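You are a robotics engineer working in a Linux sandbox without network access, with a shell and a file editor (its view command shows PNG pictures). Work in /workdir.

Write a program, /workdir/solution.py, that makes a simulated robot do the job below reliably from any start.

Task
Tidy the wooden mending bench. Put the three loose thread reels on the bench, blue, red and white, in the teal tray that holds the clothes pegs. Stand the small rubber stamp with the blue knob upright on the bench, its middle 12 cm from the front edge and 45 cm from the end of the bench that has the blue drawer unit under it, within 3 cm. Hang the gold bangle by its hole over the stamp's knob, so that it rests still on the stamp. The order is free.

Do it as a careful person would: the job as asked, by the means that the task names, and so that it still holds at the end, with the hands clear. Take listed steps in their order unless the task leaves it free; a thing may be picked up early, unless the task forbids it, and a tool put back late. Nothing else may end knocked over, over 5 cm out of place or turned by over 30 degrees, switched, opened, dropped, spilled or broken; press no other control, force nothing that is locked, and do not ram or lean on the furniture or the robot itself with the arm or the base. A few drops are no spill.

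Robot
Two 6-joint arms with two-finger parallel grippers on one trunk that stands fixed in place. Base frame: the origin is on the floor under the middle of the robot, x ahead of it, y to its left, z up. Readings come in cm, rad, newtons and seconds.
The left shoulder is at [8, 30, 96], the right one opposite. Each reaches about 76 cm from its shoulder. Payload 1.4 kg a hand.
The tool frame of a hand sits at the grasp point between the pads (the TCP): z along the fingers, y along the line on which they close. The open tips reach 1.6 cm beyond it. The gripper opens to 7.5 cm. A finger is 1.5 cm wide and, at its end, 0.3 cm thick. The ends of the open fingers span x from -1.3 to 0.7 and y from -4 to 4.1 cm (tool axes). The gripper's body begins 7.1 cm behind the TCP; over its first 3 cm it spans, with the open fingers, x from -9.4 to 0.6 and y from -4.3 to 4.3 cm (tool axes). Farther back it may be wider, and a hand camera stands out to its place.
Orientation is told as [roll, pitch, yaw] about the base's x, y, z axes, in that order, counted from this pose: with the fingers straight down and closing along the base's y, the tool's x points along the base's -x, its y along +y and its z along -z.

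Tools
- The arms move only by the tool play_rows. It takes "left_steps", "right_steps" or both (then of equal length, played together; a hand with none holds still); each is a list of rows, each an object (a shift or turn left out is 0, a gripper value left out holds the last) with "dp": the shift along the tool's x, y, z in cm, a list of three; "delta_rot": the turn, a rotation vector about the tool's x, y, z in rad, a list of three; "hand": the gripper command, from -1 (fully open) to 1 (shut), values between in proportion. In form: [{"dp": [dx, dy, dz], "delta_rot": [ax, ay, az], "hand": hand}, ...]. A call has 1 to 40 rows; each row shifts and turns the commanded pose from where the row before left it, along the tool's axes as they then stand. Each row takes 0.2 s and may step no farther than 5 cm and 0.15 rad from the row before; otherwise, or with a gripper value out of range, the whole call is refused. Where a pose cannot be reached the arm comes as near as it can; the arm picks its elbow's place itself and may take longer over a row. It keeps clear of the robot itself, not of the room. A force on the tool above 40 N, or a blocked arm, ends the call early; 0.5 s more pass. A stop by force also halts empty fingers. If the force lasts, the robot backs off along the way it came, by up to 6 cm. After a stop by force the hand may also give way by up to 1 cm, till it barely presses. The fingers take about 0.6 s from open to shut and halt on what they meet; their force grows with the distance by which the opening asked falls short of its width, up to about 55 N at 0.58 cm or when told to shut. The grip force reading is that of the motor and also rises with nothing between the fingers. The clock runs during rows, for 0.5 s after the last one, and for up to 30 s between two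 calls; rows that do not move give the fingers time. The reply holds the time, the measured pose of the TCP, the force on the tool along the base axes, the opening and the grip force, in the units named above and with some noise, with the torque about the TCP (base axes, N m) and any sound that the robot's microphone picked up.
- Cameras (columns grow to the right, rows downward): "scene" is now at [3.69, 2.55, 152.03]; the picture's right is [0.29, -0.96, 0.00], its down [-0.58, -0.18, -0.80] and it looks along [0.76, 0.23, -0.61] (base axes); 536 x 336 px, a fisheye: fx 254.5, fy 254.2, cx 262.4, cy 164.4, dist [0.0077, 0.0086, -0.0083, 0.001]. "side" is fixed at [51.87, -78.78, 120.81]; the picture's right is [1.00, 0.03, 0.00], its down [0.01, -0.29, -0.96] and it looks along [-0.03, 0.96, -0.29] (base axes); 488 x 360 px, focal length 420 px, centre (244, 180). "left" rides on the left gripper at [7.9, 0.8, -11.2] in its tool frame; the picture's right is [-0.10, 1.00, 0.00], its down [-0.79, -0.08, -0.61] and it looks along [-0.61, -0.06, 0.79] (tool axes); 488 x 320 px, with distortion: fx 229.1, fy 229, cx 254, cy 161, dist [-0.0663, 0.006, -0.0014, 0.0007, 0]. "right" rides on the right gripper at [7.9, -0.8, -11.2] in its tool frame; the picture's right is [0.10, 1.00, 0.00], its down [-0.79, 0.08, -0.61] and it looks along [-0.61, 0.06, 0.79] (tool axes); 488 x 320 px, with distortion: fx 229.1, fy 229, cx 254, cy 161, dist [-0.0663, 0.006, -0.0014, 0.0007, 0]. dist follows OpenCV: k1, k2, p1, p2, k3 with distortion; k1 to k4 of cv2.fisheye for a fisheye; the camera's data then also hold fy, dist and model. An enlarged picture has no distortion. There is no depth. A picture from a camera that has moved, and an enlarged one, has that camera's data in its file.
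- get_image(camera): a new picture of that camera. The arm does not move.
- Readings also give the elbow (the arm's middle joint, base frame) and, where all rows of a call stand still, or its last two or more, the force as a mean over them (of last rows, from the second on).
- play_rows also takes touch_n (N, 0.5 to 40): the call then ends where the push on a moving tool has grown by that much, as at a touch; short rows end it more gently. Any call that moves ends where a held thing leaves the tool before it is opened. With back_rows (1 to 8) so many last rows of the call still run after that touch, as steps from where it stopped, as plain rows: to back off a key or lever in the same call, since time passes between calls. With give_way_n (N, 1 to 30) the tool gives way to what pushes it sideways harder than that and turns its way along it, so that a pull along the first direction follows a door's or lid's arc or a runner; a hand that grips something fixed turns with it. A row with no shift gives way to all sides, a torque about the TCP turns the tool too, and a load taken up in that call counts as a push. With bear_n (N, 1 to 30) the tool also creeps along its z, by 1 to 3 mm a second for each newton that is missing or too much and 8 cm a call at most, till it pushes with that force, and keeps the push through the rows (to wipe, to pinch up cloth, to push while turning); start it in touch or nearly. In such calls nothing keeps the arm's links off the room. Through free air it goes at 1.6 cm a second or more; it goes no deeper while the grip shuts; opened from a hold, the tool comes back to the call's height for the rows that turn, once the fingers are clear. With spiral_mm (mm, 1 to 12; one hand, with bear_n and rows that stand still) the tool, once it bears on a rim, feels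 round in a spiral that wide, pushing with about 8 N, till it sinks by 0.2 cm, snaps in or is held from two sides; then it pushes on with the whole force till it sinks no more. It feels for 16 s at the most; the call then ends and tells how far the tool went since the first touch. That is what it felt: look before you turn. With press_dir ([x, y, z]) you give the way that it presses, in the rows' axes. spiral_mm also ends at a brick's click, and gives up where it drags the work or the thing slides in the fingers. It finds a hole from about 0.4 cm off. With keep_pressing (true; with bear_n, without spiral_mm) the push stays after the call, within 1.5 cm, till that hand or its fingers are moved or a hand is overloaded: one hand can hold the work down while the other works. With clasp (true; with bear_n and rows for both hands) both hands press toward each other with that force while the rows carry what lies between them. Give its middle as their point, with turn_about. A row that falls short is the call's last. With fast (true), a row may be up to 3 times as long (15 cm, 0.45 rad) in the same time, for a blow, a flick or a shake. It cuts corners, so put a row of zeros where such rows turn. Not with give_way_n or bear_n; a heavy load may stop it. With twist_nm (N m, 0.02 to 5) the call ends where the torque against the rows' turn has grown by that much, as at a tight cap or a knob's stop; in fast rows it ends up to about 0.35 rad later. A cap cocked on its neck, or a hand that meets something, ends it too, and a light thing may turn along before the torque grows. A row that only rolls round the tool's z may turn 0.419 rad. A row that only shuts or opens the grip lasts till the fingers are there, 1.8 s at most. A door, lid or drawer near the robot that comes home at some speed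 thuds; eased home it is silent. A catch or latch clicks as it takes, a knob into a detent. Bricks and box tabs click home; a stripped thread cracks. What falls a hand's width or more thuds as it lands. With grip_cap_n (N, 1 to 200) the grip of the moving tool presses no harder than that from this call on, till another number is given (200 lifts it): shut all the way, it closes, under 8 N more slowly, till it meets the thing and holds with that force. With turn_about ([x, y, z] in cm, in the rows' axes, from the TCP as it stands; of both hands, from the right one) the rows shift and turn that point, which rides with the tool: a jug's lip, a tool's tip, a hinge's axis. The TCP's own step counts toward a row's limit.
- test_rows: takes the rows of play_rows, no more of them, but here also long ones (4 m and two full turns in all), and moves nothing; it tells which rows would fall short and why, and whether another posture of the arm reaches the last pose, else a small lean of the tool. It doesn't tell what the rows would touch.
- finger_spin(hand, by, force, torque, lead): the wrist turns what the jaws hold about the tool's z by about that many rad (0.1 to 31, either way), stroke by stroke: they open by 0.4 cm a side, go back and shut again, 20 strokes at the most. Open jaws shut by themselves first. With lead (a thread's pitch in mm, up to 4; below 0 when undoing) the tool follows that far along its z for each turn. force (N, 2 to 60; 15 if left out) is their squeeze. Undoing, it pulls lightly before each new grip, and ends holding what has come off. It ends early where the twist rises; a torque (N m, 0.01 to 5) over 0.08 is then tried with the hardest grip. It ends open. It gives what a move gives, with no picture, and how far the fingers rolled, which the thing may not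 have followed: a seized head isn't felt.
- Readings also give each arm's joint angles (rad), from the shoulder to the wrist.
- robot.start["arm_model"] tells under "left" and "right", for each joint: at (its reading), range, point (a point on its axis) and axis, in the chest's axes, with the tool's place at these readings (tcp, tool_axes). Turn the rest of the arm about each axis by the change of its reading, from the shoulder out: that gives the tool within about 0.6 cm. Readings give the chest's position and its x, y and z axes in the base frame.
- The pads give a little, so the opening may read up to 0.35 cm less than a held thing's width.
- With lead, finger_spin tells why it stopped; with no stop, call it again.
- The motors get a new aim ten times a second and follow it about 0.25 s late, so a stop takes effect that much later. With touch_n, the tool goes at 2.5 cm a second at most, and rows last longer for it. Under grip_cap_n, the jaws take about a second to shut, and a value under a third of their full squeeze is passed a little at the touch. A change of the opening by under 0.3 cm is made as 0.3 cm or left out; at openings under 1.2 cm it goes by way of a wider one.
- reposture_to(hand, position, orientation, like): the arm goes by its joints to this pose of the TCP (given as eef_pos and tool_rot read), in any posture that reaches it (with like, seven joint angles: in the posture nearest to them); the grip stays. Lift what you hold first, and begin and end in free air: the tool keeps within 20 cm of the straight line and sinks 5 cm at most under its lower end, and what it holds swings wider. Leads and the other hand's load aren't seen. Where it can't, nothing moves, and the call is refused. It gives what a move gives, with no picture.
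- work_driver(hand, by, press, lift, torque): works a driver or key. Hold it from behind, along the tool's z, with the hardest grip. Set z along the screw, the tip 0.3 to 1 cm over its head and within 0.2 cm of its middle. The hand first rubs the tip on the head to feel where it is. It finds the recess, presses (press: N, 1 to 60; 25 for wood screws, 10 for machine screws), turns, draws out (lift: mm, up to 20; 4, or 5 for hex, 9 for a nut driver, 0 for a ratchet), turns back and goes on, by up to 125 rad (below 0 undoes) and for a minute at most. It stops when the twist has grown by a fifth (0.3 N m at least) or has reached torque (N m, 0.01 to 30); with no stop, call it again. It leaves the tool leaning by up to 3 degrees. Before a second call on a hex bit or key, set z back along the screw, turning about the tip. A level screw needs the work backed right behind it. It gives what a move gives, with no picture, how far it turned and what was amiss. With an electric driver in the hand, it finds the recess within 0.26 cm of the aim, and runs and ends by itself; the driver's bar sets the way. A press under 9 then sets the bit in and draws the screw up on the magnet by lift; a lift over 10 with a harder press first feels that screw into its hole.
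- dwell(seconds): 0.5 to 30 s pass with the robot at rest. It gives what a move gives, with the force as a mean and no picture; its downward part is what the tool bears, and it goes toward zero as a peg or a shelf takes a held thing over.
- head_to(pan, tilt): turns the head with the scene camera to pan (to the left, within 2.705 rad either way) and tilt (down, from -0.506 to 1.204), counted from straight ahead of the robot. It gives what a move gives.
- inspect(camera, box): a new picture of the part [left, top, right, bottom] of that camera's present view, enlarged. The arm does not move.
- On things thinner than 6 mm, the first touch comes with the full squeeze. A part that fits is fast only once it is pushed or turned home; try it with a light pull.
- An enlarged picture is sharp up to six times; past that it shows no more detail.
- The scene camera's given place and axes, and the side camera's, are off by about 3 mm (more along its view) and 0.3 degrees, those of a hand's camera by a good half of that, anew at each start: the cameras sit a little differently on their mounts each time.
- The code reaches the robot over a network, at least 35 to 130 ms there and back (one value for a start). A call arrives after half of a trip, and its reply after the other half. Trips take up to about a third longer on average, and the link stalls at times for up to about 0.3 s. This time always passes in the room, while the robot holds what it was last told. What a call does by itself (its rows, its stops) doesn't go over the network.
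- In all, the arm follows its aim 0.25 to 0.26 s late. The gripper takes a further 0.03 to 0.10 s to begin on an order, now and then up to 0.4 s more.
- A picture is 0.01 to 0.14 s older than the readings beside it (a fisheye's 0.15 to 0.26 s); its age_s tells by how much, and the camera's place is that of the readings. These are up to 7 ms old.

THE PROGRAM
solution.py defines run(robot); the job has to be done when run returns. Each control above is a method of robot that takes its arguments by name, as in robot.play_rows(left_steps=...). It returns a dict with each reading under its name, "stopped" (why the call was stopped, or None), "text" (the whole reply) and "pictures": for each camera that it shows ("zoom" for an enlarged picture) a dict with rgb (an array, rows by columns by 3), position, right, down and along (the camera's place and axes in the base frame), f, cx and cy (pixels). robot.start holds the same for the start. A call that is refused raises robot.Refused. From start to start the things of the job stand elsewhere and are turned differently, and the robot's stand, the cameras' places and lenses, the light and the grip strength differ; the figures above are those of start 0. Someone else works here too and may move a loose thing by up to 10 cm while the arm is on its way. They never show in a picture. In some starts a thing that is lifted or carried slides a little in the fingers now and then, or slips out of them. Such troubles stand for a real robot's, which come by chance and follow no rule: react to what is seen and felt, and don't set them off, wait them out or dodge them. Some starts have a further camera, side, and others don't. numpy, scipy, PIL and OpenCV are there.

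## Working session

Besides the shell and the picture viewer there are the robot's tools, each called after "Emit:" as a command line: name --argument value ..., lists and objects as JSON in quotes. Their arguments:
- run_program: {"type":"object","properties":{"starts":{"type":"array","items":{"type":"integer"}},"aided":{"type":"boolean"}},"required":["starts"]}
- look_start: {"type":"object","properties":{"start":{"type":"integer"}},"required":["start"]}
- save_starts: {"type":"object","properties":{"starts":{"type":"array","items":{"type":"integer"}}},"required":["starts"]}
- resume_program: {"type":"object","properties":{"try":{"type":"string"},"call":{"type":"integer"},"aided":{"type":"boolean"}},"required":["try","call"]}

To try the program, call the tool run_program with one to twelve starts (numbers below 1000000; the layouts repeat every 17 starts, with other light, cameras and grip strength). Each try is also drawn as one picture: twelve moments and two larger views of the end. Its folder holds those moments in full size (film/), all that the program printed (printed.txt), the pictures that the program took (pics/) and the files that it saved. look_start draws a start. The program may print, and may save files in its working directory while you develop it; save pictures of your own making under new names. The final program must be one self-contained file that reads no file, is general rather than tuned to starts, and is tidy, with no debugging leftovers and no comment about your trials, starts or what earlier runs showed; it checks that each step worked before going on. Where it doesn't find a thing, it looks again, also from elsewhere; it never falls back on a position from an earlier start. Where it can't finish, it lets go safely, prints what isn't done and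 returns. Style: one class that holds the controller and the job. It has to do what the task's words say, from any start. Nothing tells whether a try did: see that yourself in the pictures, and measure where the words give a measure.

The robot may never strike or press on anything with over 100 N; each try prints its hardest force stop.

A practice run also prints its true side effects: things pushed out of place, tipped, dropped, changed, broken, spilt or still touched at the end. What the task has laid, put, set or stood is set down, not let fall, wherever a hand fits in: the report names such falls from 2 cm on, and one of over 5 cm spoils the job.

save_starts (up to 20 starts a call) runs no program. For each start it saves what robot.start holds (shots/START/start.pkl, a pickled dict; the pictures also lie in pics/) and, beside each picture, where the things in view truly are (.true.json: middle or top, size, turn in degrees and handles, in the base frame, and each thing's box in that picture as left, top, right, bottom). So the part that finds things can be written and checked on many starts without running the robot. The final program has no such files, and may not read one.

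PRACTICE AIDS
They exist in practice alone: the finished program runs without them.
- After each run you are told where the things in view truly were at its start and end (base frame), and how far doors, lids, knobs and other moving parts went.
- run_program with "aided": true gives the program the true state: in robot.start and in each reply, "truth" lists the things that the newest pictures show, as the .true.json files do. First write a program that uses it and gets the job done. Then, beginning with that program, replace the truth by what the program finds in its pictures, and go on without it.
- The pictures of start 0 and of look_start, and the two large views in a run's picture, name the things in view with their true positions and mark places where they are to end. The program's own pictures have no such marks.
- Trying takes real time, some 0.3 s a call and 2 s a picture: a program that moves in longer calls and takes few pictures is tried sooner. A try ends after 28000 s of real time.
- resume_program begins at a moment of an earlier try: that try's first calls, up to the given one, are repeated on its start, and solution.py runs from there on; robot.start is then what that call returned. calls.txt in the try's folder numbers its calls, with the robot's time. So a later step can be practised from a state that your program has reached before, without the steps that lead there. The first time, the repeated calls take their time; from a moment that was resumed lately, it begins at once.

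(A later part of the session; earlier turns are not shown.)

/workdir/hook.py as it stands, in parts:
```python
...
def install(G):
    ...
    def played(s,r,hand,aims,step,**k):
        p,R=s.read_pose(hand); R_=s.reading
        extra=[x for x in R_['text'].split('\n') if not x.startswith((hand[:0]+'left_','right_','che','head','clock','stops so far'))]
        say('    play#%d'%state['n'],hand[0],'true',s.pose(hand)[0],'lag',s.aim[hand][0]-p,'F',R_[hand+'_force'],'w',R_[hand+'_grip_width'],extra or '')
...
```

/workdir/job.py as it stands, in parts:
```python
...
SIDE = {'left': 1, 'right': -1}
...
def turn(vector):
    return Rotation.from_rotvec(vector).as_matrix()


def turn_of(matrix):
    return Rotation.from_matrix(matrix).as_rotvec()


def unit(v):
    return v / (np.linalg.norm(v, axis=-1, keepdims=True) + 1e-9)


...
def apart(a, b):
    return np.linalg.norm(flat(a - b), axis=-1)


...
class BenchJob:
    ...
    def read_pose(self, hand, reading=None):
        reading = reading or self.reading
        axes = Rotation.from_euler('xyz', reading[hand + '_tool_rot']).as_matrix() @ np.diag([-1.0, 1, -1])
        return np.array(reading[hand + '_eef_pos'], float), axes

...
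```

View /workdir/v/a.png

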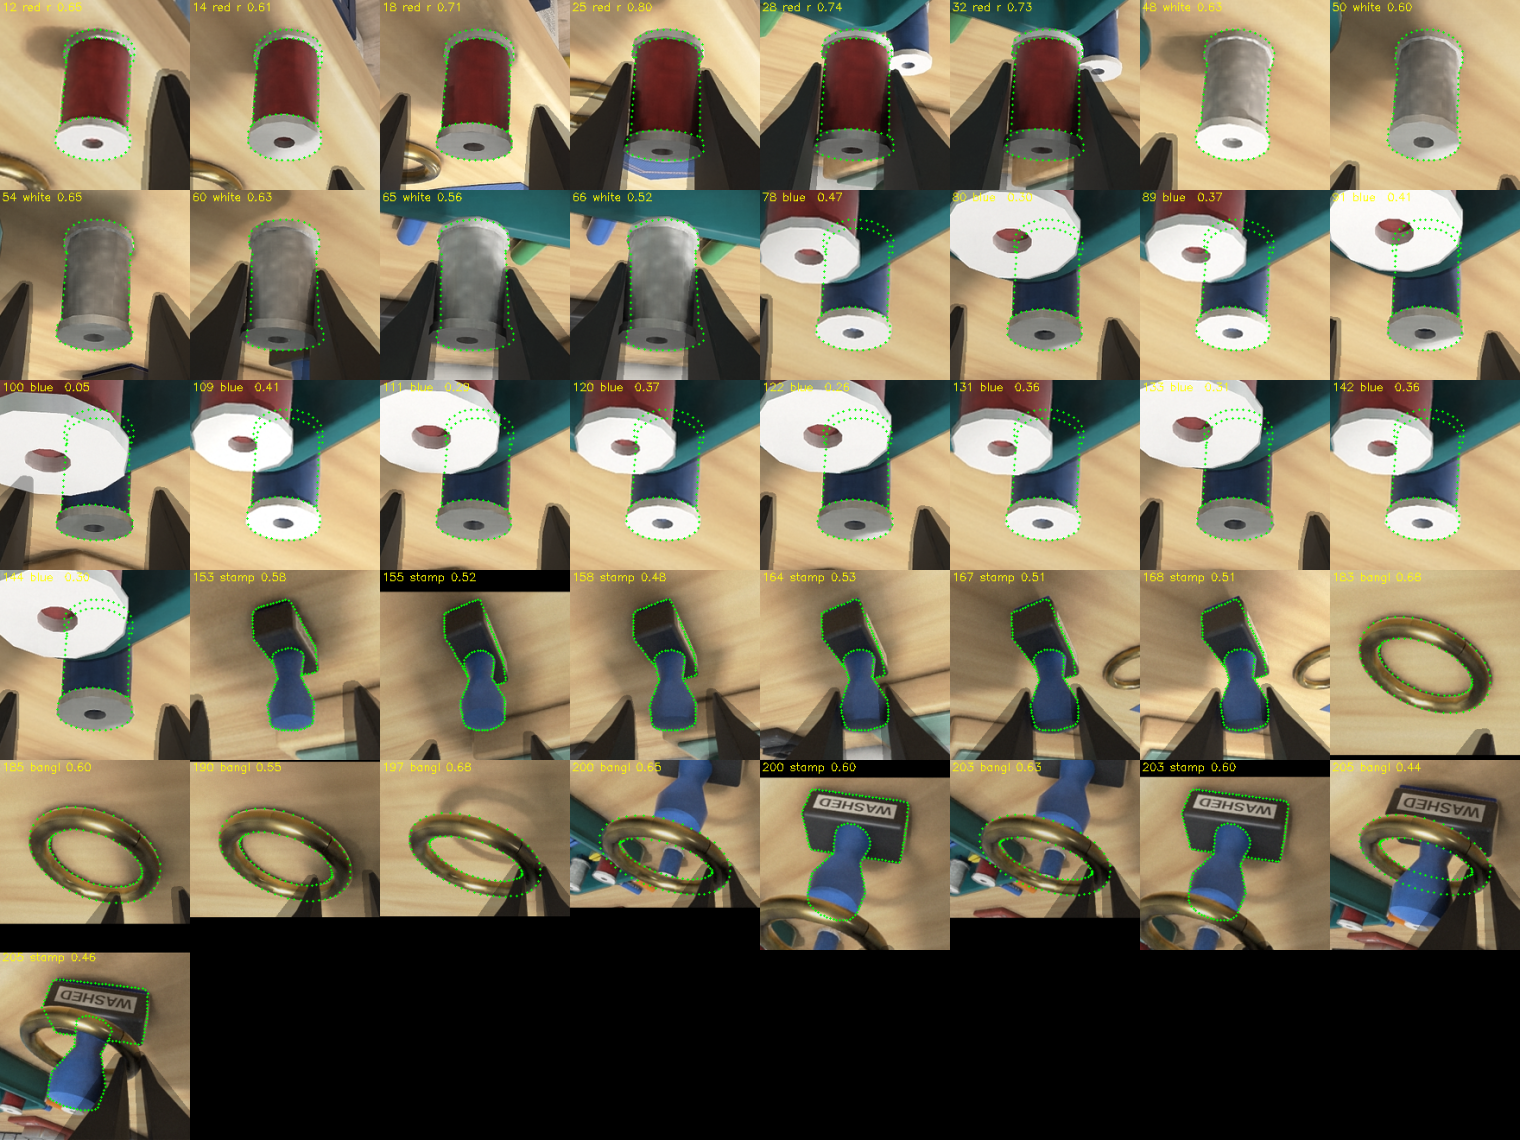

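```bash
cd /workdir && sed -i 's/"cut"//' hook.py && sed -i "s/(hand\[:0\]+'left_','right_',/('left_','right_','left joints','right joints',/" hook.py && cat > t6.py <<'E'
import pickle
from job import *
np.set_printoptions(precision=1,suppress=True,linewidth=200)
def jac(model,q):
    used=np.any(model['axis'],axis=1); zero,pts,ax=(np.array(model[k],float)[used] for k in('at','point','axis')); ax=unit(ax); q=np.array(q)[used]
    R=np.eye(3);t=np.zeros(3);L=[]
    for i in range(6):
        L.append((R@ax[i],R@pts[i]+t)); R=R@turn((q[i]-zero[i])*ax[i]); t=L[-1][1]-R@pts[i]
    tip=R@model['tcp']+t
    return np.array([np.r_[np.cross(a,tip-o),a] for a,o in L]).T,q
for run in('009_start6','009_start0'):
  start,calls=pickle.load(open(f'runs/{run}/calls.pkl','rb'))
  J=BenchJob.__new__(BenchJob); J.reading=start; aim={h:J.read_pose(h) for h in SIDE}; last={h:jac(start['arm_model'][h],start[h+'_joint angles'])[1] for h in SIDE}; D={h:[] for h in SIDE}
  for i,(n,k,r) in enumerate(calls):
    if n!='play_rows': continue
    h='left' if 'left_steps' in k else 'right'; p,R=aim[h]
    for row in k[h+'_steps']: p=p+R@row.get('dp',[0,0,0]); R=R@turn(row.get('delta_rot',[0,0,0]))
    aim[h]=p,R; J.reading=r; m,M=J.read_pose(h); Jm,q=jac(start['arm_model'][h],r[h+'_joint angles'])
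    lag=np.linalg.solve(Jm,np.r_[p-m,turn_of(R@M.T)]); dq=q-last[h]; last[h]=q
    if run=='009_start6' and 14<i<44: print(i+1,len(k[h+'_steps']),'dq',dq*1000,'lag',lag*1000)
    if apart(m,m*0)>0 and np.abs(dq).max()<.3: D[h].append(np.r_[dq,lag]*1000)
  for h in SIDE:
    A=np.array(D[h]); print(run,h,[(round(A[A[:,j]>4,6+j].mean()),round(A[A[:,j]>4,6+j].std()),round(A[A[:,j]<-4,6+j].mean()),round(A[A[:,j]<-4,6+j].std())) for j in range(6)])
E
python t6.py
```

```text
16 2 dq [  1.   0. -18.  17.   0.   0.] lag [ 0.1 -3.1 -9.8  6.3 -7.6  0.4]
17 4 dq [ -1.  65.   4. -71.   0.   0.] lag [ -1.9  16.1 -19.1   0.5 -11.   -2.9]
19 4 dq [  1.  16.   0. -33.   0.   2.] lag [-0.5 14.3  3.8 -8.1 -8.8 -1.4]
20 3 dq [  0.   1.  47. -34.   0.   0.] lag [ -0.9  -2.6   9.7 -11.1 -10.1  -1.7]
21 3 dq [  0.  -1. -14.  20.   0.   0.] lag [ 1.6 -5.4 -3.1 -0.6 -6.6  0.3]
22 1 dq [ 0.  0. -2.  5. -7.  0.] lag [ 1.5 -7.   1.5 -7.7 -0.3 -0.5]
23 3 dq [  0.  -9. -43.  63.   0.  -2.] lag [  0.  -18.  -10.1   5.1  -1.9  -2.5]
24 2 dq [ -1.  -2. -53.  36.   0.   0.] lag [ 1.2 -8.  -4.2  6.2 -1.1 -1.6]
26 16 dq [-547. -202.  185.   -3.  -31.   -8.] lag [-2.5 10.6  2.5 -0.8 -4.9  1.4]
29 2 dq [-1. 15.  4.  0. -4.  0.] lag [ -3.1  14.5 -16.2   6.4  -8.9   0.1]
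30 2 dq [  0.  11. -40.  24.   0.   0.] lag [ -3.2  14.9 -17.3  13.   -6.7   1.6]
31 2 dq [ 0.  0.  8. -2.  0.  0.] lag [-2.8  4.4  0.3 -1.1 -6.7  0.4]
33 4 dq [   0.    5.  108. -111.    0.    0.] lag [-3.8 12.7  0.4 -4.7 -7.1  0.3]
34 2 dq [ 0.  9.  0. -4.  0.  0.] lag [ -4.3   8.5   6.7 -13.8  -5.9   0.8]
35 3 dq [ -2.   3.  13. -22.   0.   0.] lag [ -4.4  10.4  16.2 -18.1  -7.1  -0.9]
36 2 dq [  0.   2.  22. -21.   0.   0.] lag [ -3.8   6.9  11.4 -13.9  -6.7  -0.4]
37 3 dq [ 2. -2. -8. 19.  0.  0.] lag [-3.1  2.8 -6.  -1.4 -6.5  0.2]
38 2 dq [  0.   0. -18.   9.   0.   0.] lag [-2.9  9.6 -3.4 -1.9 -6.3  0.3]
39 5 dq [  0.   2.  35. -39.   0.   0.] lag [-2.9 10.9  5.5 -9.9 -6.8 -0.5]
40 2 dq [  0.   2.   5. -10.   0.   0.] lag [ -2.4  12.9   7.6 -11.   -6.5  -0.1]
41 1 dq [ 0.  0.  4. -4.  2.  0.] lag [-2.9 12.1  5.6 -7.3 -7.1  0.3]
42 6 dq [  1.  -4. -47.  67.   2.   0.] lag [ -2.4 -10.8  -3.2   0.1  -3.1  -1. ]
43 3 dq [ -1.  -1. -32.  26.   0.   0.] lag [-2.1 -6.7 -4.5  2.2 -2.8 -0.8]
44 4 dq [  1.  -4. -94. 104.   0.   0.] lag [ -2.4 -17.3  -6.7   6.2  -3.1  -0.9]/workdir/t6.py:23: RuntimeWarning: Mean of empty slice.
  A=np.array(D[h]); print(run,h,[(round(A[A[:,j]>4,6+j].mean()),round(A[A[:,j]>4,6+j].std()),round(A[A[:,j]<-4,6+j].mean()),round(A[A[:,j]<-4,6+j].std())) for j in range(6)])
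numpy/_core/_methods.py:144: RuntimeWarning: invalid value encountered in scalar divide
  ret = ret.dtype.type(ret / rcount)
Traceback (most recent call last):
  File "/workdir/t6.py", line 23, in <module>
    A=np.array(D[h]); print(run,h,[(round(A[A[:,j]>4,6+j].mean()),round(A[A[:,j]>4,6+j].std()),round(A[A[:,j]<-4,6+j].mean()),round(A[A[:,j]<-4,6+j].std())) for j in range(6)])
                                                                                               ~~~~~^^^^^^^^^^^^^^^^^^^^^^^^^
ValueError: cannot convert float NaN to integer
```

```bash
cd /workdir && sed 's/\["[a-z]* joints.*//' runs/009_start0/log.txt > /tmp/l.txt; grep -n "PLAN\|error\|drop\|load" /tmp/l.txt | cut -c1-130 | sed -n '20,36p'; grep "survey" /tmp/l.txt | tail -4; sed -n '/PLAN.*bangle/,$p' /tmp/l.txt | cut -c1-140
```

```text
77:   drop [ 53.9  -15.48  87.4 ] [ 53.27 -15.74  89.94] [ 0.4   0.14 -0.91] 2.0
89:PLAN#72 white reel [50.64 -4.28 88.  ] ('right', 3.4, 'z', array([ 0.45,  0.26, -0.85]), array([50.45, -4.39, 88.87]))
94:   error r [-0.82 -0.04  0.43] [ 1.22  1.08 -0.36]
97:   error r [-0.68  0.11  0.49] [ 1.03  1.23 -0.32]
103:   error r [-0.61  0.23  0.53] [ 0.94  0.79 -0.35]
110:   load [0.37 0.07 0.69] up [0.1  0.12 0.99]
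111:   drop [ 50.71 -26.36  87.4 ] [ 50.6  -26.51  90.17] [ 0.59  0.24 -0.77] 1.6
115:   load [-0.22  0.16  2.22] up [0.01 0.01 1.  ]
116:   drop [ 50.71 -26.36  87.4 ] [ 49.15 -26.8   90.94] [ 0.63  0.12 -0.76] 1.4
119:   load [-0.31  0.17  2.34] up [0.02 0.02 1.  ]
120:   drop [ 50.71 -26.36  87.4 ] [ 49.01 -26.89  90.96] [ 0.64  0.15 -0.76] 1.4
130:PLAN#103 stamp [61.24  2.74 89.8 ] ('left', 3.6, 'z', array([ 0.67, -0.33, -0.66]), array([61.09,  2.81, 91.71]))
136:   error l [-0.08  0.28 -0.59] [-0.6  -1.38 -0.91]
139:   error l [ 0.    0.21 -0.91] [-0.44 -1.1  -1.06]
143:   error l [-0.02  0.19 -0.71] [-0.43 -1.89 -1.06]
150:   load [1.33 0.01 1.72] up [ 0.02 -0.01  1.  ]
151:   drop [50.16  4.78 86.  ] [50.03  5.2  91.93] [ 0.19 -0.73 -0.65] 0.8
  survey#179 tray[ 50.68 -21.7   88.  ]0.61 stam[49.85  5.7  89.74]0.55 bang? blue[ 53.69 -15.45  89.39]0.69 red [ 53.8  -23.42  89.32]0.66 whit[ 48.67 -27.64  88.  ]0.46
  survey#183 tray[ 50.66 -21.63  88.  ]0.60 stam[49.9   5.74 89.74]0.55 bang? blue[ 53.68 -15.38  89.39]0.70 red [ 53.8  -23.37  89.32]0.68 whit[ 48.59 -27.7   88.  ]0.41
  survey#187 tray[ 50.7  -21.78  88.  ]0.65 stam[49.86  5.6  89.74]0.56 bang? blue[ 53.65 -15.48  89.39]0.70 red [ 53.81 -23.5   89.32]0.65 whit[ 48.69 -27.6   88.  ]0.50
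  survey#191 tray[ 50.71 -21.7   88.  ]0.61 stam[49.88  5.68 89.74]0.55 bang? blue[ 53.66 -15.42  89.39]0.70 red [ 53.78 -23.43  89.32]0.66 whit[ 48.59 -27.66  88.  ]0.45
PLAN#136 bangle [47.57 18.76 86.5 ] ('left', 1.9, 'z', array([ 0.36, -0.33, -0.87]), array([48.16, 22.15, 87.8 ]))
    play#137 l true [40.38 29.43 97.44] lag [-0.36  0.12  0.05] F [3.7, -0.6, 1.0] w 4.62 
   open#138 l 2.6 -> 2.53 0.1 [40.2  29.4  97.38] 
  survey#139 tray[ 50.68 -21.7   88.  ]0.61 stam[49.84  5.71 89.74]0.67 bang[47.53 18.72 86.5 ]0.59 blue[ 53.65 -15.44  89.39]0.70 red [ 53.
   fit#140 bangle 0.72 off [ 0.19 -0.11  0.43] rot [-0.41 -0.67  0.06]
   error l [ 0.21  0.29 -0.49] [-0.64 -1.39 -1.08]
    play#141 l true [47.01 23.12 90.57] lag [ 0.04  0.04 -0.58] F [1.8, 1.5, 1.3] w 2.53 
   fit#142 bangle 0.62 off [-0.17 -0.01 -0.16] rot [-0.34 -0.06  0.04]
   error l [ 0.01  0.29 -0.58] [-0.76 -1.48 -1.08]
    play#143 l true [47.04 23.14 90.04] lag [ 0.01  0.06 -0.62] F [1.1, 0.6, 1.6] w 2.53 
    play#144 l true [47.69 22.16 88.35] lag [ 0.48 -0.01 -0.27] F [-5.5, 2.0, -0.5] w 2.53 
    play#145 l true [48.55 22.13 88.93] lag [ 0.09  0.01 -0.24] F [-6.8, 0.1, -1.4] w 2.53 
    play#146 l true [48.27 22.17 88.58] lag [-0.11 -0.01 -0.13] F [3.2, -0.3, 0.4] w 2.53 
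   fit#147 bangle 0.58 off [0.01 0.09 0.03] rot [-0.57 -0.34 -0.46]
   error l [ 0.    0.21 -0.53] [-0.9  -1.29 -1.04]
    play#148 l true [48.2  22.11 88.25] lag [-0.15  0.04 -0.58] F [2.4, -0.4, 3.0] w 2.52 
    play#149 l true [48.2  22.16 88.22] lag [-0.18  0.04 -1.01] F [2.9, 0.7, 5.7] w 2.52 
    play#150 l true [48.19 22.15 88.21] lag [-0.22  0.   -1.43] F [1.1, 0.8, 7.6] w 2.52 
   open#151 l 0 -> 0.85 20.3 [48.4  22.19 88.01] 
    play#152 l true [47.56 22.31 89.32] lag [ 0.42 -0.13  0.9 ] F [0.3, 0.2, -2.4] w 0.85 
    play#153 l true [48.68 22.2  91.21] lag [ 0.14 -0.14 -0.11] F [-3.2, -0.7, -1.4] w 0.85 
   fit#154 bangle 0.68 off [ 0.77 -0.25 -0.21] rot [-1.27 -0.94  0.06]
   load [ 0.33 -3.04  2.66] up [0.01 0.02 1.  ]
   drop [49.84  5.71 88.5 ] [50.47  9.3  90.78] [ 0.32 -0.36 -0.88] 0.2
    play#155 l true [50.37  9.34 97.76] lag [ 0.1  -0.04 -0.38] F [0.8, -0.4, 0.6] w 0.85 
  survey#156 tray[ 50.68 -21.7   88.  ]0.62 stam[49.85  5.71 89.74]0.64 bang? blue[ 53.68 -15.45  89.39]0.69 red [ 53.79 -23.41  89.32]0.66 
   fit#157 bangle 0.66 off [-0.08  0.08  0.1 ] rot [0.18 0.66 0.43]
   load [ 0.38 -3.03  2.52] up [ 0.01 -0.    1.  ]
   fit#157 stamp 0.51 off [ 0.05 -0.04 -0.02] rot [-0.44 -0.5  -1.1 ]
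   error l [ 0.01  0.21 -0.57] [-0.99 -1.04 -1.07]
   drop [49.84  5.71 88.5 ] [50.54  9.22 90.68] [ 0.33 -0.37 -0.87] 0.2
    play#158 l true [50.58  9.3  96.82] lag [ 0.07 -0.12  0.08] F [0.8, -0.3, -0.6] w 0.85 
    play#159 l true [50.4   9.28 96.87] lag [ 0.14 -0.18  0.48] F [-3.0, 1.4, -2.7] w 0.85 
    play#160 l true [50.67  9.14 97.98] lag [ 0.   -0.09 -0.22] F [-5.3, 2.2, -2.9] w 0.85 
    play#161 l true [50.45  9.28 96.73] lag [ 0.09 -0.06  0.33] F [0.6, -0.4, -0.7] w 0.85 
   fit#162 bangle 0.64 off [ 0.11 -0.1  -0.25] rot [ 2.07 -1.66  3.38]
   load [ 0.36 -3.01  2.8 ] up [-0.02 -0.04  1.  ]
   fit#162 stamp 0.55 off [-0.01  0.04  0.09] rot [-0.36 -0.48 -1.09]
   error l [ 0.01  0.19 -0.47] [-1.05 -0.83 -1.12]
   drop [49.84  5.71 88.5 ] [50.55  9.37 90.77] [ 0.3  -0.4  -0.87] 0.3
    play#163 l true [50.64  9.31 92.75] lag [-0.01  0.06 -0.48] F [0.5, -0.5, 2.2] w 0.85 
    play#164 l true [50.46  9.4  92.02] lag [ 0.07  0.04 -0.22] F [0.4, -0.3, 0.6] w 0.85 
    play#165 l true [50.32  9.45 92.05] lag [ 0.3  -0.08  0.22] F [-4.6, 1.3, -2.7] w 0.85 
   fit#166 bangle 0.48 off [-0.07  0.09 -0.02] rot [ 0.25  1.21 -0.01]
   load [ 0.45 -2.96  2.76] up [ 0.03 -0.01  1.  ]
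   fit#166 stamp 0.49 off [ 0.14 -0.04 -0.05] rot [ 0.35 -0.22 -0.57]
   error l [ 0.12  0.16 -0.56] [-0.87 -0.74 -1.19]
   drop [49.84  5.71 88.5 ] [50.57  9.3  90.79] [ 0.32 -0.41 -0.86] 0.3
    play#167 l true [50.93  9.18 92.  ] lag [-0.06  0.04 -0.51] F [1.0, 0.4, 1.0] w 0.85 
    play#168 l true [50.39  9.39 90.86] lag [ 0.13 -0.06  0.12] F [3.3, -2.0, 0.5] w 0.85 
    play#169 l true [50.47  9.34 91.26] lag [ 0.23 -0.11  0.36] F [-2.5, 0.4, -2.1] w 0.85 
    play#170 l true [50.61  9.27 91.61] lag [ 0.2  -0.09  0.25] F [-3.5, 1.7, -2.6] w 0.85 
    play#171 l true [50.51  9.34 90.79] lag [ 0.07 -0.05 -0.09] F [2.4, -1.1, 0.2] w 0.85 
   open#172 l 1.9 -> 1.96 0.0 [50.56  9.34 90.59] 
    play#173 l true [50.49  9.3  91.95] lag [ 0.09 -0.01  0.55] F [-2.3, 0.8, -1.5] w 1.96 
    play#174 l true [50.93 10.48 95.46] lag [-0.03  0.03  0.68] F [-1.5, -0.5, -2.1] w 1.96 
    play#175 l true [ 24.96  43.83 104.94] lag [0.04 0.17 0.06] F [-0.2, -2.3, -2.7] w 1.96 
  survey#179 tray[ 50.68 -21.7   88.  ]0.61 stam[49.85  5.7  89.74]0.55 bang? blue[ 53.69 -15.45  89.39]0.69 red [ 53.8  -23.42  89.32]0.66 
  survey#183 tray[ 50.66 -21.63  88.  ]0.60 stam[49.9   5.74 89.74]0.55 bang? blue[ 53.68 -15.38  89.39]0.70 red [ 53.8  -23.37  89.32]0.68 
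  survey#187 tray[ 50.7  -21.78  88.  ]0.65 stam[49.86  5.6  89.74]0.56 bang? blue[ 53.65 -15.48  89.39]0.70 red [ 53.81 -23.5   89.32]0.65 
  survey#191 tray[ 50.71 -21.7   88.  ]0.61 stam[49.88  5.68 89.74]0.55 bang? blue[ 53.66 -15.42  89.39]0.70 red [ 53.78 -23.43  89.32]0.66 
real 346s calls 191
```

View /workdir/runs/009_start0/film.png

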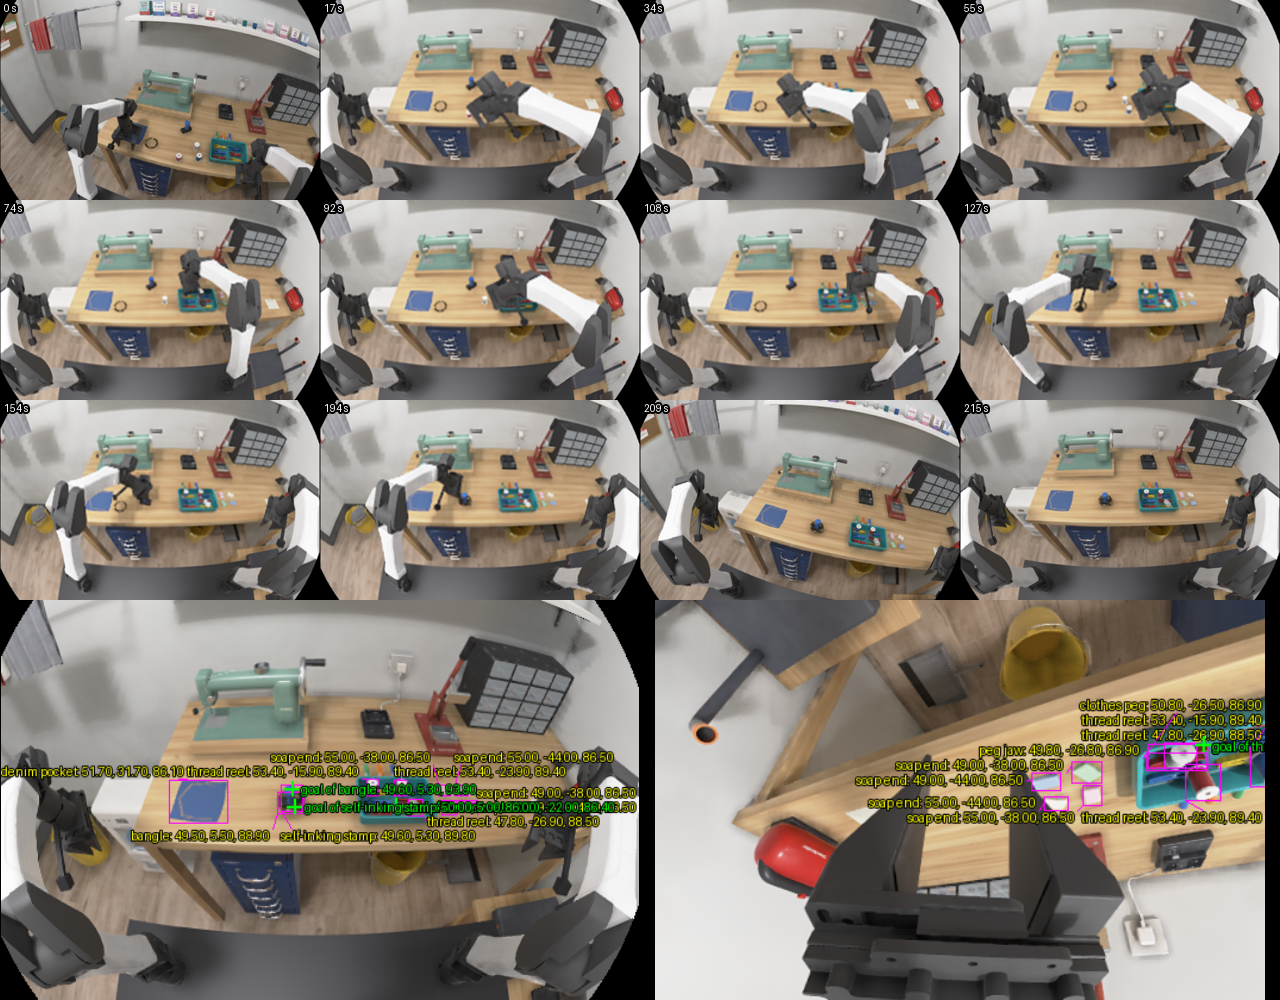

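```bash
cd /workdir && wc job.py && cat job.py | sed -n 1,420p
```

```text
  940  5815 48938 job.py
"""Tidy the mending bench: reels into the peg tray, the stamp to its place, the bangle over the stamp's knob.

The scene camera finds the bench edges and the things by fitting their outlines. The hand cameras fit the same
outlines from close by, which tells where a hand truly is and how a thing sits in it. Lengths are in cm.
"""
from types import SimpleNamespace as Record

import cv2
import numpy as np
from scipy.spatial.transform import Rotation

BENCH = 86.0                    # height of the bench top
BENCH_FACE = 3.3                # its thickness
FROM_FRONT, FROM_END = 12.0, 45.0
PEG_TOP = BENCH + 1.4
BLOCK_TOP = BENCH + 2.5         # the stamp's block, on which the bangle comes to rest
RING_RADIUS, RING_TUBE = 3.1, 0.5
TRAVEL_HEIGHT = BENCH + 11.5    # an empty hand clears everything at this height
FOUND = 0.4                     # least score of an outline that counts as the thing
TRIES = 6
UP = np.array([0.0, 0.0, 1.0])
SIDE = {'left': 1, 'right': -1}
REELS = ('blue reel', 'red reel', 'white reel')


class Setback(Exception):
    """A step did not work out; the job looks again and goes on from what it sees."""


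def turn(vector):
    return Rotation.from_rotvec(vector).as_matrix()


def turn_of(matrix):
    return Rotation.from_matrix(matrix).as_rotvec()


def unit(v):
    return v / (np.linalg.norm(v, axis=-1, keepdims=True) + 1e-9)


def turn_between(a, b):
    """The shortest rotation vector that takes the direction a to b."""
    axis = np.cross(a, b)
    return unit(axis) * np.arctan2(np.linalg.norm(axis), a @ b)


def flat(v):
    return v * [1, 1, 0]


def apart(a, b):
    return np.linalg.norm(flat(a - b), axis=-1)


def heading(v):
    return np.arctan2(v[1], v[0])


def wrap(angle, period=2 * np.pi):
    return (angle + period / 2) % period - period / 2


def ramp(x, zero, one):
    return np.clip((x - zero) / (one - zero), 0, 1)


def lattice(*axes):
    return np.stack(np.meshgrid(*axes, indexing='ij'), -1).reshape(-1, len(axes)).astype(float)


def span(half, step):
    return np.arange(-round(half / step), round(half / step) + 1) * step


def tool_axes(yaw, pitch, roll=0.0):
    """Fingers down, pitched forward, rolled about the level forward line and turned about the vertical."""
    return turn(yaw * UP) @ turn([roll, 0, 0]) @ turn([0, -pitch, 0]) @ np.diag([-1.0, 1, -1])


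def rounded(half_x, half_y, *levels):
    """Corners of a convex solid: arcs of each (radius, height) about a rectangle's corners."""
    a = (np.arange(24) + 0.5) * np.pi / 12
    c, s = np.cos(a), np.sin(a)
    return np.vstack([np.c_[half_x * np.sign(c) + r * c, half_y * np.sign(s) + r * s, 0 * a + z] for r, z in levels])


def reel_parts(colour):
    return [('white', rounded(0, 0, (1.33, -2), (1.33, -1.72))), (colour, rounded(0, 0, (1.2, -1.72), (1.2, 1.72))),
            ('white', rounded(0, 0, (1.33, 1.72), (1.33, 2)))]


# What the cameras see: coloured convex parts about each thing's middle, from the foot up.
PARTS = {
    **{name: reel_parts(name.split()[0]) for name in REELS},
    'stamp': [('dark', np.vstack([rounded(2.6, 0.95, (0.1, -3.8)),
                                  rounded(2.78, 1.12, (0.2, -3.4), (0.2, -1.45), (0.05, -1.3))])),
              ('blue', rounded(0, 0, (1.1, -1.3), (0.8, 0.33))),
              ('blue', rounded(0, 0, (0.8, 0.33), (1.54, 2.33), (1.39, 3.58), (0.2, 3.8)))],
    'tray': [('teal', rounded(8.6, 5.1, (1.2, -2), (1.4, -1.7), (1.4, 1.4))),
             ('teal', rounded(8.6, 5.1, (1.75, 1.4), (1.75, 1.75)))],
}
# What the hands keep clear of: prisms as (half x, half y, corner radius, half wall or 0 if solid, bottom, top).
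SOLIDS = {
    **{name: [(0, 0, 1.35, 0, -2, 2)] for name in REELS},
    'stamp': [(2.8, 1.15, 0.2, 0, -3.8, -1.3), (0, 0, 1.55, 0, -1.3, 3.8)],
    'bangle': [(0, 0, RING_RADIUS, RING_TUBE, -RING_TUBE, RING_TUBE)],
    'tray': [(8.6, 5.1, 1.35, 0.4, -2, 2), (8.6, 5.1, 1, 0, -2, -0.6)],
}
# A finger from its tip back: (tool z, its far edge in tool x, thickness).
FINGER = np.array([(1.6, -0.5, 0.3), (0, -1.7, 0.6), (-1, -2.6, 0.8), (-2, -3.6, 1.2), (-3, -4.7, 1.6),
                   (-4, -6, 2.1), (-5, -9.4, 2.5), (-7, -9.4, 2.5)])


def finger_points(opening, side):
    return np.array([(x, side * (opening / 2 + y), z) for z, far, thick in FINGER
                     for x in np.linspace(far, 0.6, 4) for y in (0, thick)])


def hand_points(opening):
    body = lattice([-9, -5, -1, 2.5], [-4.3, 0, 4.3], [-8, -11, -14])
    camera = lattice([4.5, 7, 10], [-2.2, 0, 2.2], [-13.3, -10.7])
    return np.vstack([finger_points(opening, 1), finger_points(opening, -1), body, camera])


def thing_points(name):
    return np.vstack([rounded(x, y, (r + wall, low), (r + wall, high)) for x, y, r, wall, low, high in SOLIDS[name]])


def distance_to(thing, points):
    local = (points - thing.place) @ thing.axes
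    gaps = []
    for half_x, half_y, radius, wall, low, high in SOLIDS[thing.name]:
        out = np.linalg.norm(np.maximum(np.abs(local[..., :2]) - [half_x, half_y], 0), axis=-1) - radius
        out = np.abs(out) - wall if wall else out
        over = np.maximum(low - local[..., 2], local[..., 2] - high)
        gaps.append(np.hypot(np.maximum(out, 0), np.maximum(over, 0)) + np.minimum(np.maximum(out, over), 0))
    return np.min(gaps, 0)


def half_height(name, axes):
    return -(thing_points(name) @ axes.T)[:, 2].min()


def upright(thing):
    return abs(thing.axes[2, 2]) > 0.75


def camera_of(picture):
    return Record(position=np.array(picture['position'], float), model=picture.get('model'), dist=picture.get('dist'),
                  axes=np.array([picture['right'], picture['down'], picture['along']], float).T,
                  focal=np.array([picture['f'], picture.get('fy', picture['f'])]),
                  centre=np.array([picture['cx'], picture['cy']]), size=np.array(picture['rgb'].shape[1::-1]))


def view_of(picture):
    """A picture's camera with maps of how well each pixel fits each colour, judged against the bench's wood."""
    view = camera_of(picture)
    view.rgb = cv2.GaussianBlur(picture['rgb'].astype(np.float32), (0, 0), 0.8)
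    log = np.log(view.rgb + 8)
    tone = np.dstack([log[..., 0] - log[..., 1], log[..., 2] - log[..., 1], log.mean(2)])
    few = tone[::4, ::4].reshape(-1, 3)
    woody = few[(np.abs(few[:, 0] - 0.15) < 0.3) & (np.abs(few[:, 1] + 0.38) < 0.24) & (few[:, 2] > 4.2)]
    wood = np.array([0.15, -0.28, 5.05])
    for width in (0.25, 0.1, 0.06, 0.06):
        near = woody[np.abs(woody[:, :2] - wood[:2]).max(1) < width]
        if len(near) > 50:
            wood = np.median(near, 0)
    red, blue, light = np.moveaxis(tone - wood.astype(np.float32), 2, 0)
    view.light = np.ascontiguousarray(light)
    view.free = np.ones_like(view.light)
    view.maps = {
        'wood': ramp(abs(blue), 0.12, 0.05) * ramp(abs(red), 0.2, 0.1),
        'white': (ramp(blue, 0.05, 0.15) * ramp(blue, 0.46, 0.36) * ramp(abs(red + 0.13), 0.3, 0.17)
                  * ramp(light, -1.3, -0.8)),
        'red': ramp(red, 0.1, 0.35) * ramp(blue, 0, 0.1),
        'blue': ramp(blue, 0.38, 0.52),
        'dark': (ramp(light, -0.5, -0.95) * ramp(abs(red + 0.1), 0.45, 0.3) * ramp(blue, -0.02, 0.08)
                 * (1 - ramp(blue, 0.38, 0.52) * ramp(light, -1.3, -1))),
        'gold': (np.maximum(ramp(blue, -0.04, -0.14), ramp(light, -0.35, -0.85) * ramp(blue, 0.16, 0.06))
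                 * ramp(blue, -0.65, -0.5)),
        'teal': ramp(red, -0.27, -0.5) * ramp(blue, 0.52, 0.42) * ramp(blue, 0.05, 0.13)}
    return view


def project(view, points):
    local = (points - view.position) @ view.axes
    xy = local[..., :2] / np.maximum(local[..., 2:], 1.0)
    if view.model == 'fisheye':
        r = np.linalg.norm(xy, axis=-1, keepdims=True) + 1e-9
        angle = np.arctan(r)
        xy = xy * angle * np.polyval([*view.dist[::-1], 1], angle ** 2) / r
    elif view.model:
        xy = xy * (1 + view.dist[0] * np.minimum((xy ** 2).sum(-1, keepdims=True), 2))
    return xy * view.focal + view.centre


def sample(image, pixels):
    where = (pixels.reshape(-1, pixels.shape[-2], 2) - 0.5).astype(np.float32)
    return cv2.remap(image, where, None, cv2.INTER_LINEAR).reshape(pixels.shape[:-1] + image.shape[2:])


def hide(view, points):
    """Mark the part of the picture that these points cover as telling nothing."""
    hull = cv2.convexHull(np.clip(project(view, points), -5000, 5000).astype(np.int32))
    cv2.fillConvexPoly(view.free, hull, 0)
    cv2.polylines(view.free, [hull], True, 0, 7)


def outline(view, name, place, axes):
    """Points on a thing's visible edges, their outward normals in the picture and the colour just inside each."""
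    eye = (view.position - place) @ axes
    if name == 'bangle':
        a = np.arange(48) * np.pi / 24
        spoke = np.c_[np.cos(a), np.sin(a), 0 * a]
        out = unit(np.cross(eye - RING_RADIUS * spoke, np.cross(UP, spoke)))
        out = np.vstack([out, -out])
        points = (RING_RADIUS * np.vstack([spoke, spoke]) + RING_TUBE * out) @ axes.T + place
        return points, unit(project(view, points + 0.01 * out @ axes.T) - project(view, points)), np.full(96, 'gold')
    parts = PARTS[name][::1 if eye[2] > 0 else -1]
    scale = view.focal[0] / np.linalg.norm(eye)
    hulls = []
    for _, corners in parts:
        corners = corners @ axes.T + place
        pixels = project(view, corners)
        order = cv2.convexHull(pixels.astype(np.float32), returnPoints=False)[:, 0]
        sides = np.roll(pixels[order], -1, 0) - pixels[order]
        hulls.append((corners[order], pixels[order], unit(sides[:, ::-1] * [1, -1]), np.hypot(*sides.T)))
    found = []
    for k, (corners, _, normals, lengths) in enumerate(hulls):
        ends = np.r_[0, np.cumsum(lengths)]
        along = np.linspace(0, ends[-1], int(np.clip(ends[-1] / (0.22 * scale), 8, 120)), endpoint=False)
        j = np.searchsorted(ends, along, 'right') - 1
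        points = corners[j] + (np.roll(corners, -1, 0) - corners)[j] * ((along - ends[j]) / lengths[j])[:, None]
        beyond = project(view, points) + 0.04 * scale * normals[j]
        seen = np.ones(len(j), bool)
        for other, (_, rim, facing, _) in enumerate(hulls):
            if other > k or (other < k and parts[other][0] == parts[k][0]):
                seen &= (beyond @ facing.T - (rim * facing).sum(1)).max(1) > 0
        found.append((points[seen], normals[j][seen], np.full(seen.sum(), parts[k][0])))
    return tuple(np.concatenate(column) for column in zip(*found))


def contrast(view, pixels, normals, colours, reach):
    """How much more each edge point shows its colour on the inner side than on the outer."""
    result = np.zeros(pixels.shape[:-1], np.float32)
    for colour in set(colours):
        own = colours == colour
        at, step = pixels[..., own, :], normals[own] * reach
        result[..., own] = sample(view.maps[colour], at - step) - sample(view.maps[colour], at + step)
    return result * sample(view.free, pixels)


def scan(view, name, place, axes, shifts, reach):
    """The score and pose of the best of these shifts of a thing."""
    points, normals, colours = outline(view, name, place, axes)
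    scale = view.focal[0] / np.linalg.norm(view.position - place)
    pixels = project(view, points[::2] + shifts[:, None])
    scores = contrast(view, pixels, normals[::2], colours[::2], max(reach * scale, 2)).mean(1)
    return scores.max(), place + shifts[scores.argmax()], axes


def refine(view, name, place, axes, slack):
    """Snap a thing's outline to the picture. slack: about how far it may shift and turn on each base axis."""
    slack, total, steps = np.array(slack, float), np.zeros(6), np.linspace(-2, 2, 41)
    for width in (0.3, 0.3, 0.22, 0.22, 0.15, 0.15, 0.1, 0.1, 0.1):
        points, normals, colours = outline(view, name, place, axes)
        scale = view.focal[0] / np.linalg.norm(view.position - place)
        pixels = project(view, points)
        offsets = steps * max(width * scale, 1.2)
        line = pixels + offsets[:, None, None] * normals
        jump = np.linalg.norm(sample(view.rgb, line + normals) - sample(view.rgb, line - normals), axis=-1)
        jump /= sample(view.rgb, line).mean((0, 2)) + 20
        agree = np.clip(contrast(view, line, normals, colours, max(0.13 * scale, 2)), 0, 1)
        edge = jump / (jump + 0.15) * (0.15 + 0.85 * agree) * sample(view.free, line)
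        best = (edge * np.exp(-0.5 * steps[:, None] ** 2)).argmax(0)
        weight, miss = edge[best, np.arange(len(best))], offsets[best] / scale
        motions = [*np.eye(3), *(np.cross(axis, points - place) for axis in np.eye(3))]
        slope = np.stack([((project(view, points + 0.01 * m) - pixels) * normals).sum(1) for m in motions], 1)
        slope *= 100 / scale
        change = np.zeros(6)
        for _ in range(4):
            weighted = slope.T * weight / (1 + ((miss - slope @ change) / (0.5 * width)) ** 2) / 0.08 ** 2
            change = np.linalg.solve(weighted @ slope + np.diag(slack ** -2), weighted @ miss - total / slack ** 2)
        total += change
        place, axes = place + change[:3], turn(change[3:]) @ axes
    free = sample(view.free, pixels)
    score = (weight * np.exp(-0.5 * (miss / max(0.1, 1.2 / scale)) ** 2)).sum() / max(free.sum(), 0.45 * len(free))
    if name in REELS:
        axis, eye = axes[:, 2], view.position - place
        thread = project(view, place + 1.2 * unit(eye - axis * (eye @ axis)) + span(1, 0.25)[:, None] * axis)
        shown = sample(view.free, thread)
        fill = ((sample(view.maps[name.split()[0]], thread) * shown).sum() + 0.5) / (shown.sum() + 1)
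        score *= ramp(fill, 0, 0.4)
    return Record(name=name, place=place, axes=axes, score=score)


def best_fit(view, name, poses, shifts, slack, reach=0.2):
    scans = sorted((scan(view, name, *pose, shifts, reach) for pose in poses), key=lambda found: -found[0])
    return max((refine(view, name, place, axes, slack) for _, place, axes in scans[:5]), key=lambda fit: fit.score)


def bench_edge(view, start, outward, half_length):
    """A point on the edge of the bench top near start, and the direction from it into the bench."""
    along, across = np.cross(UP, outward), span(5, 0.1)
    found = []
    for way in (turn(angle * UP) for angle in span(0.12, 0.006)):
        pixels = project(view, start + across[:, None, None] * (way @ outward)
                         + span(half_length, 0.5)[:, None] * (way @ along))
        wood = (sample(view.maps['wood'], pixels) * ramp(sample(view.light, pixels), -0.7, -0.3)).mean(1)
        drop = wood[:-6] - wood[6:]
        found.append((drop.max(), start + across[drop.argmax() + 3] * (way @ outward), -way @ outward))
    drop, point, inward = max(found, key=lambda edge: edge[0])
    if drop < 0.3:
        raise Setback('an edge of the bench is not in sight')
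    face = max((point - view.position) @ inward, 0) * BENCH_FACE / (view.position[2] - BENCH)
    return point + face * inward, inward        # where the side face shows, the wood seems to reach farther out


class BenchJob:
    def __init__(self, robot):
        self.robot, self.reading = robot, robot.start
        self.aim = {hand: self.read_pose(hand) for hand in SIDE}
        self.error = {hand: (np.zeros(3), np.eye(3)) for hand in SIDE}      # true tool pose in the one that is read
        self.sighted = set()
        self.held = {}                                                      # hand: thing, posed in the tool frame
        self.things = {}
        self.tries = dict.fromkeys(SOLIDS, 0)
        self.head = self.scene = self.front = self.inward = self.goal = self.peg_spots = None

    # ------------------------------------------------------------------ arms

    def read_pose(self, hand, reading=None):
        reading = reading or self.reading
        axes = Rotation.from_euler('xyz', reading[hand + '_tool_rot']).as_matrix() @ np.diag([-1.0, 1, -1])
        return np.array(reading[hand + '_eef_pos'], float), axes

    def pose(self, hand):
        (place, axes), (shift, twist) = self.read_pose(hand), self.error[hand]
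        return place + axes @ shift, axes @ twist

    def as_read(self, hand, place, axes):
        shift, twist = self.error[hand]
        return place - axes @ twist.T @ shift, axes @ twist.T

    def opening(self, hand):
        return self.reading[hand + '_grip_width']

    @staticmethod
    def bearing(hand, place):
        return heading(place - [6, 30 * SIDE[hand], 0])

    def reachable(self, hand, poses):
        """For each pose, whether the arm gets there with its elbow bent and no joint at a limit."""
        model = self.robot.start['arm_model'][hand]
        used = np.any(model['axis'], axis=1)
        zero, limits, points, spins = (np.array(model[key], float)[used] for key in ('at', 'range', 'point', 'axis'))
        spins = unit(spins)
        places, axes = map(np.array, zip(*(self.as_read(hand, *pose) for pose in poses)))
        chest = np.array(self.reading['chest axes'], float)
        places = (places - self.reading['chest position']) @ chest.T
        wanted = Rotation.from_matrix(chest @ axes @ np.array(model['tool_axes']))
        joints = np.tile([0, 0.5, 1.5, 0.5, 1.57, 0], (len(places), 1))
        joints[:, 0] = spins[0, 2] * heading((places - points[0]).T)
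        for _ in range(25):
            spin, shift, lines = Rotation.identity(len(places)), 0, []
            for i in range(6):
                lines.append((spin.apply(spins[i]), spin.apply(points[i]) + shift))
                spin = spin * Rotation.from_rotvec(np.outer(joints[:, i] - zero[i], spins[i]))
                shift = lines[-1][1] - spin.apply(points[i])
            tip = spin.apply(model['tcp']) + shift
            miss = np.c_[places - tip, 20 * (wanted * spin.inv()).as_rotvec()]
            slope = np.stack([np.c_[np.cross(way, tip - point), 20 * way] for way, point in lines], 1)
            step = np.linalg.solve(slope @ slope.transpose(0, 2, 1) + 2 * np.eye(6), slope @ miss[..., None])[..., 0]
            joints = np.clip(joints + np.clip(step, -0.4, 0.4), limits[:, 0] + 0.08, limits[:, 1] - 0.08)
        return (np.linalg.norm(miss, axis=1) < 0.15) & (joints[:, 2] > 0.66) & (joints[:, 2] < 2.6)

    @staticmethod
    def between(start, end, step):
        """Evenly spaced poses that lead from start to end."""
        shift, spin = end[0] - start[0], turn_of(start[1].T @ end[1])
        count = int(max(1, np.ceil(np.linalg.norm(shift) / step), np.ceil(np.linalg.norm(spin) / 0.09)))
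        return [(start[0] + shift * i / count, start[1] @ turn(spin * i / count)) for i in range(1, count + 1)]

    def play(self, hand, aims, step):
        """Lead the commanded pose through these aims."""
        poses = [self.aim[hand]]
        for aim in aims:
            poses += self.between(poses[-1], aim, step)
        poses.append(poses[-1])
        for first in range(0, len(poses) - 1, 40):
            part = poses[first:first + 41]
            rows = [{'dp': (a[1].T @ (b[0] - a[0])).tolist(), 'delta_rot': turn_of(a[1].T @ b[1]).tolist()}
                    for a, b in zip(part, part[1:])]
            self.reading = self.robot.play_rows(**{hand + '_steps': rows})
            self.aim[hand] = part[-1]
            if self.reading['stopped']:
                self.aim[hand] = self.read_pose(hand)
                raise Setback(self.reading['stopped'])
        if hand in self.held and self.opening(hand) < 0.4:
            raise Setback(f'the {self.held[hand].name} has left the hand')

    def move(self, hand, place, axes, tolerance=0.3, step=1.5, corrections=3):
        """A short straight move that makes up for the lag of the soft joints. Tells whether it got there."""
        place, axes = self.as_read(hand, place, axes)
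        for _ in range(1 + corrections):
            now, now_axes = self.read_pose(hand)
            lag = self.aim[hand][0] - now
            if np.abs(place - now).max() < tolerance and np.linalg.norm(turn_of(axes.T @ self.aim[hand][1])) < 0.02:
                return True
            if np.linalg.norm(lag) > 2.0 and lag @ (place - now) > 0:
                return False
            self.play(hand, [(place + lag * (lag * (place - now) >= 0), axes)], step)
        return np.abs(place - self.read_pose(hand)[0]).max() < max(2 * tolerance, 0.5)

    def set_opening(self, hand, opening, force=20):
        rows = [{'hand': 1 - opening / 3.75}]
        self.reading = self.robot.play_rows(**{hand + '_steps': rows}, grip_cap_n=force)

    def clearance(self, poses, points, but=()):
```

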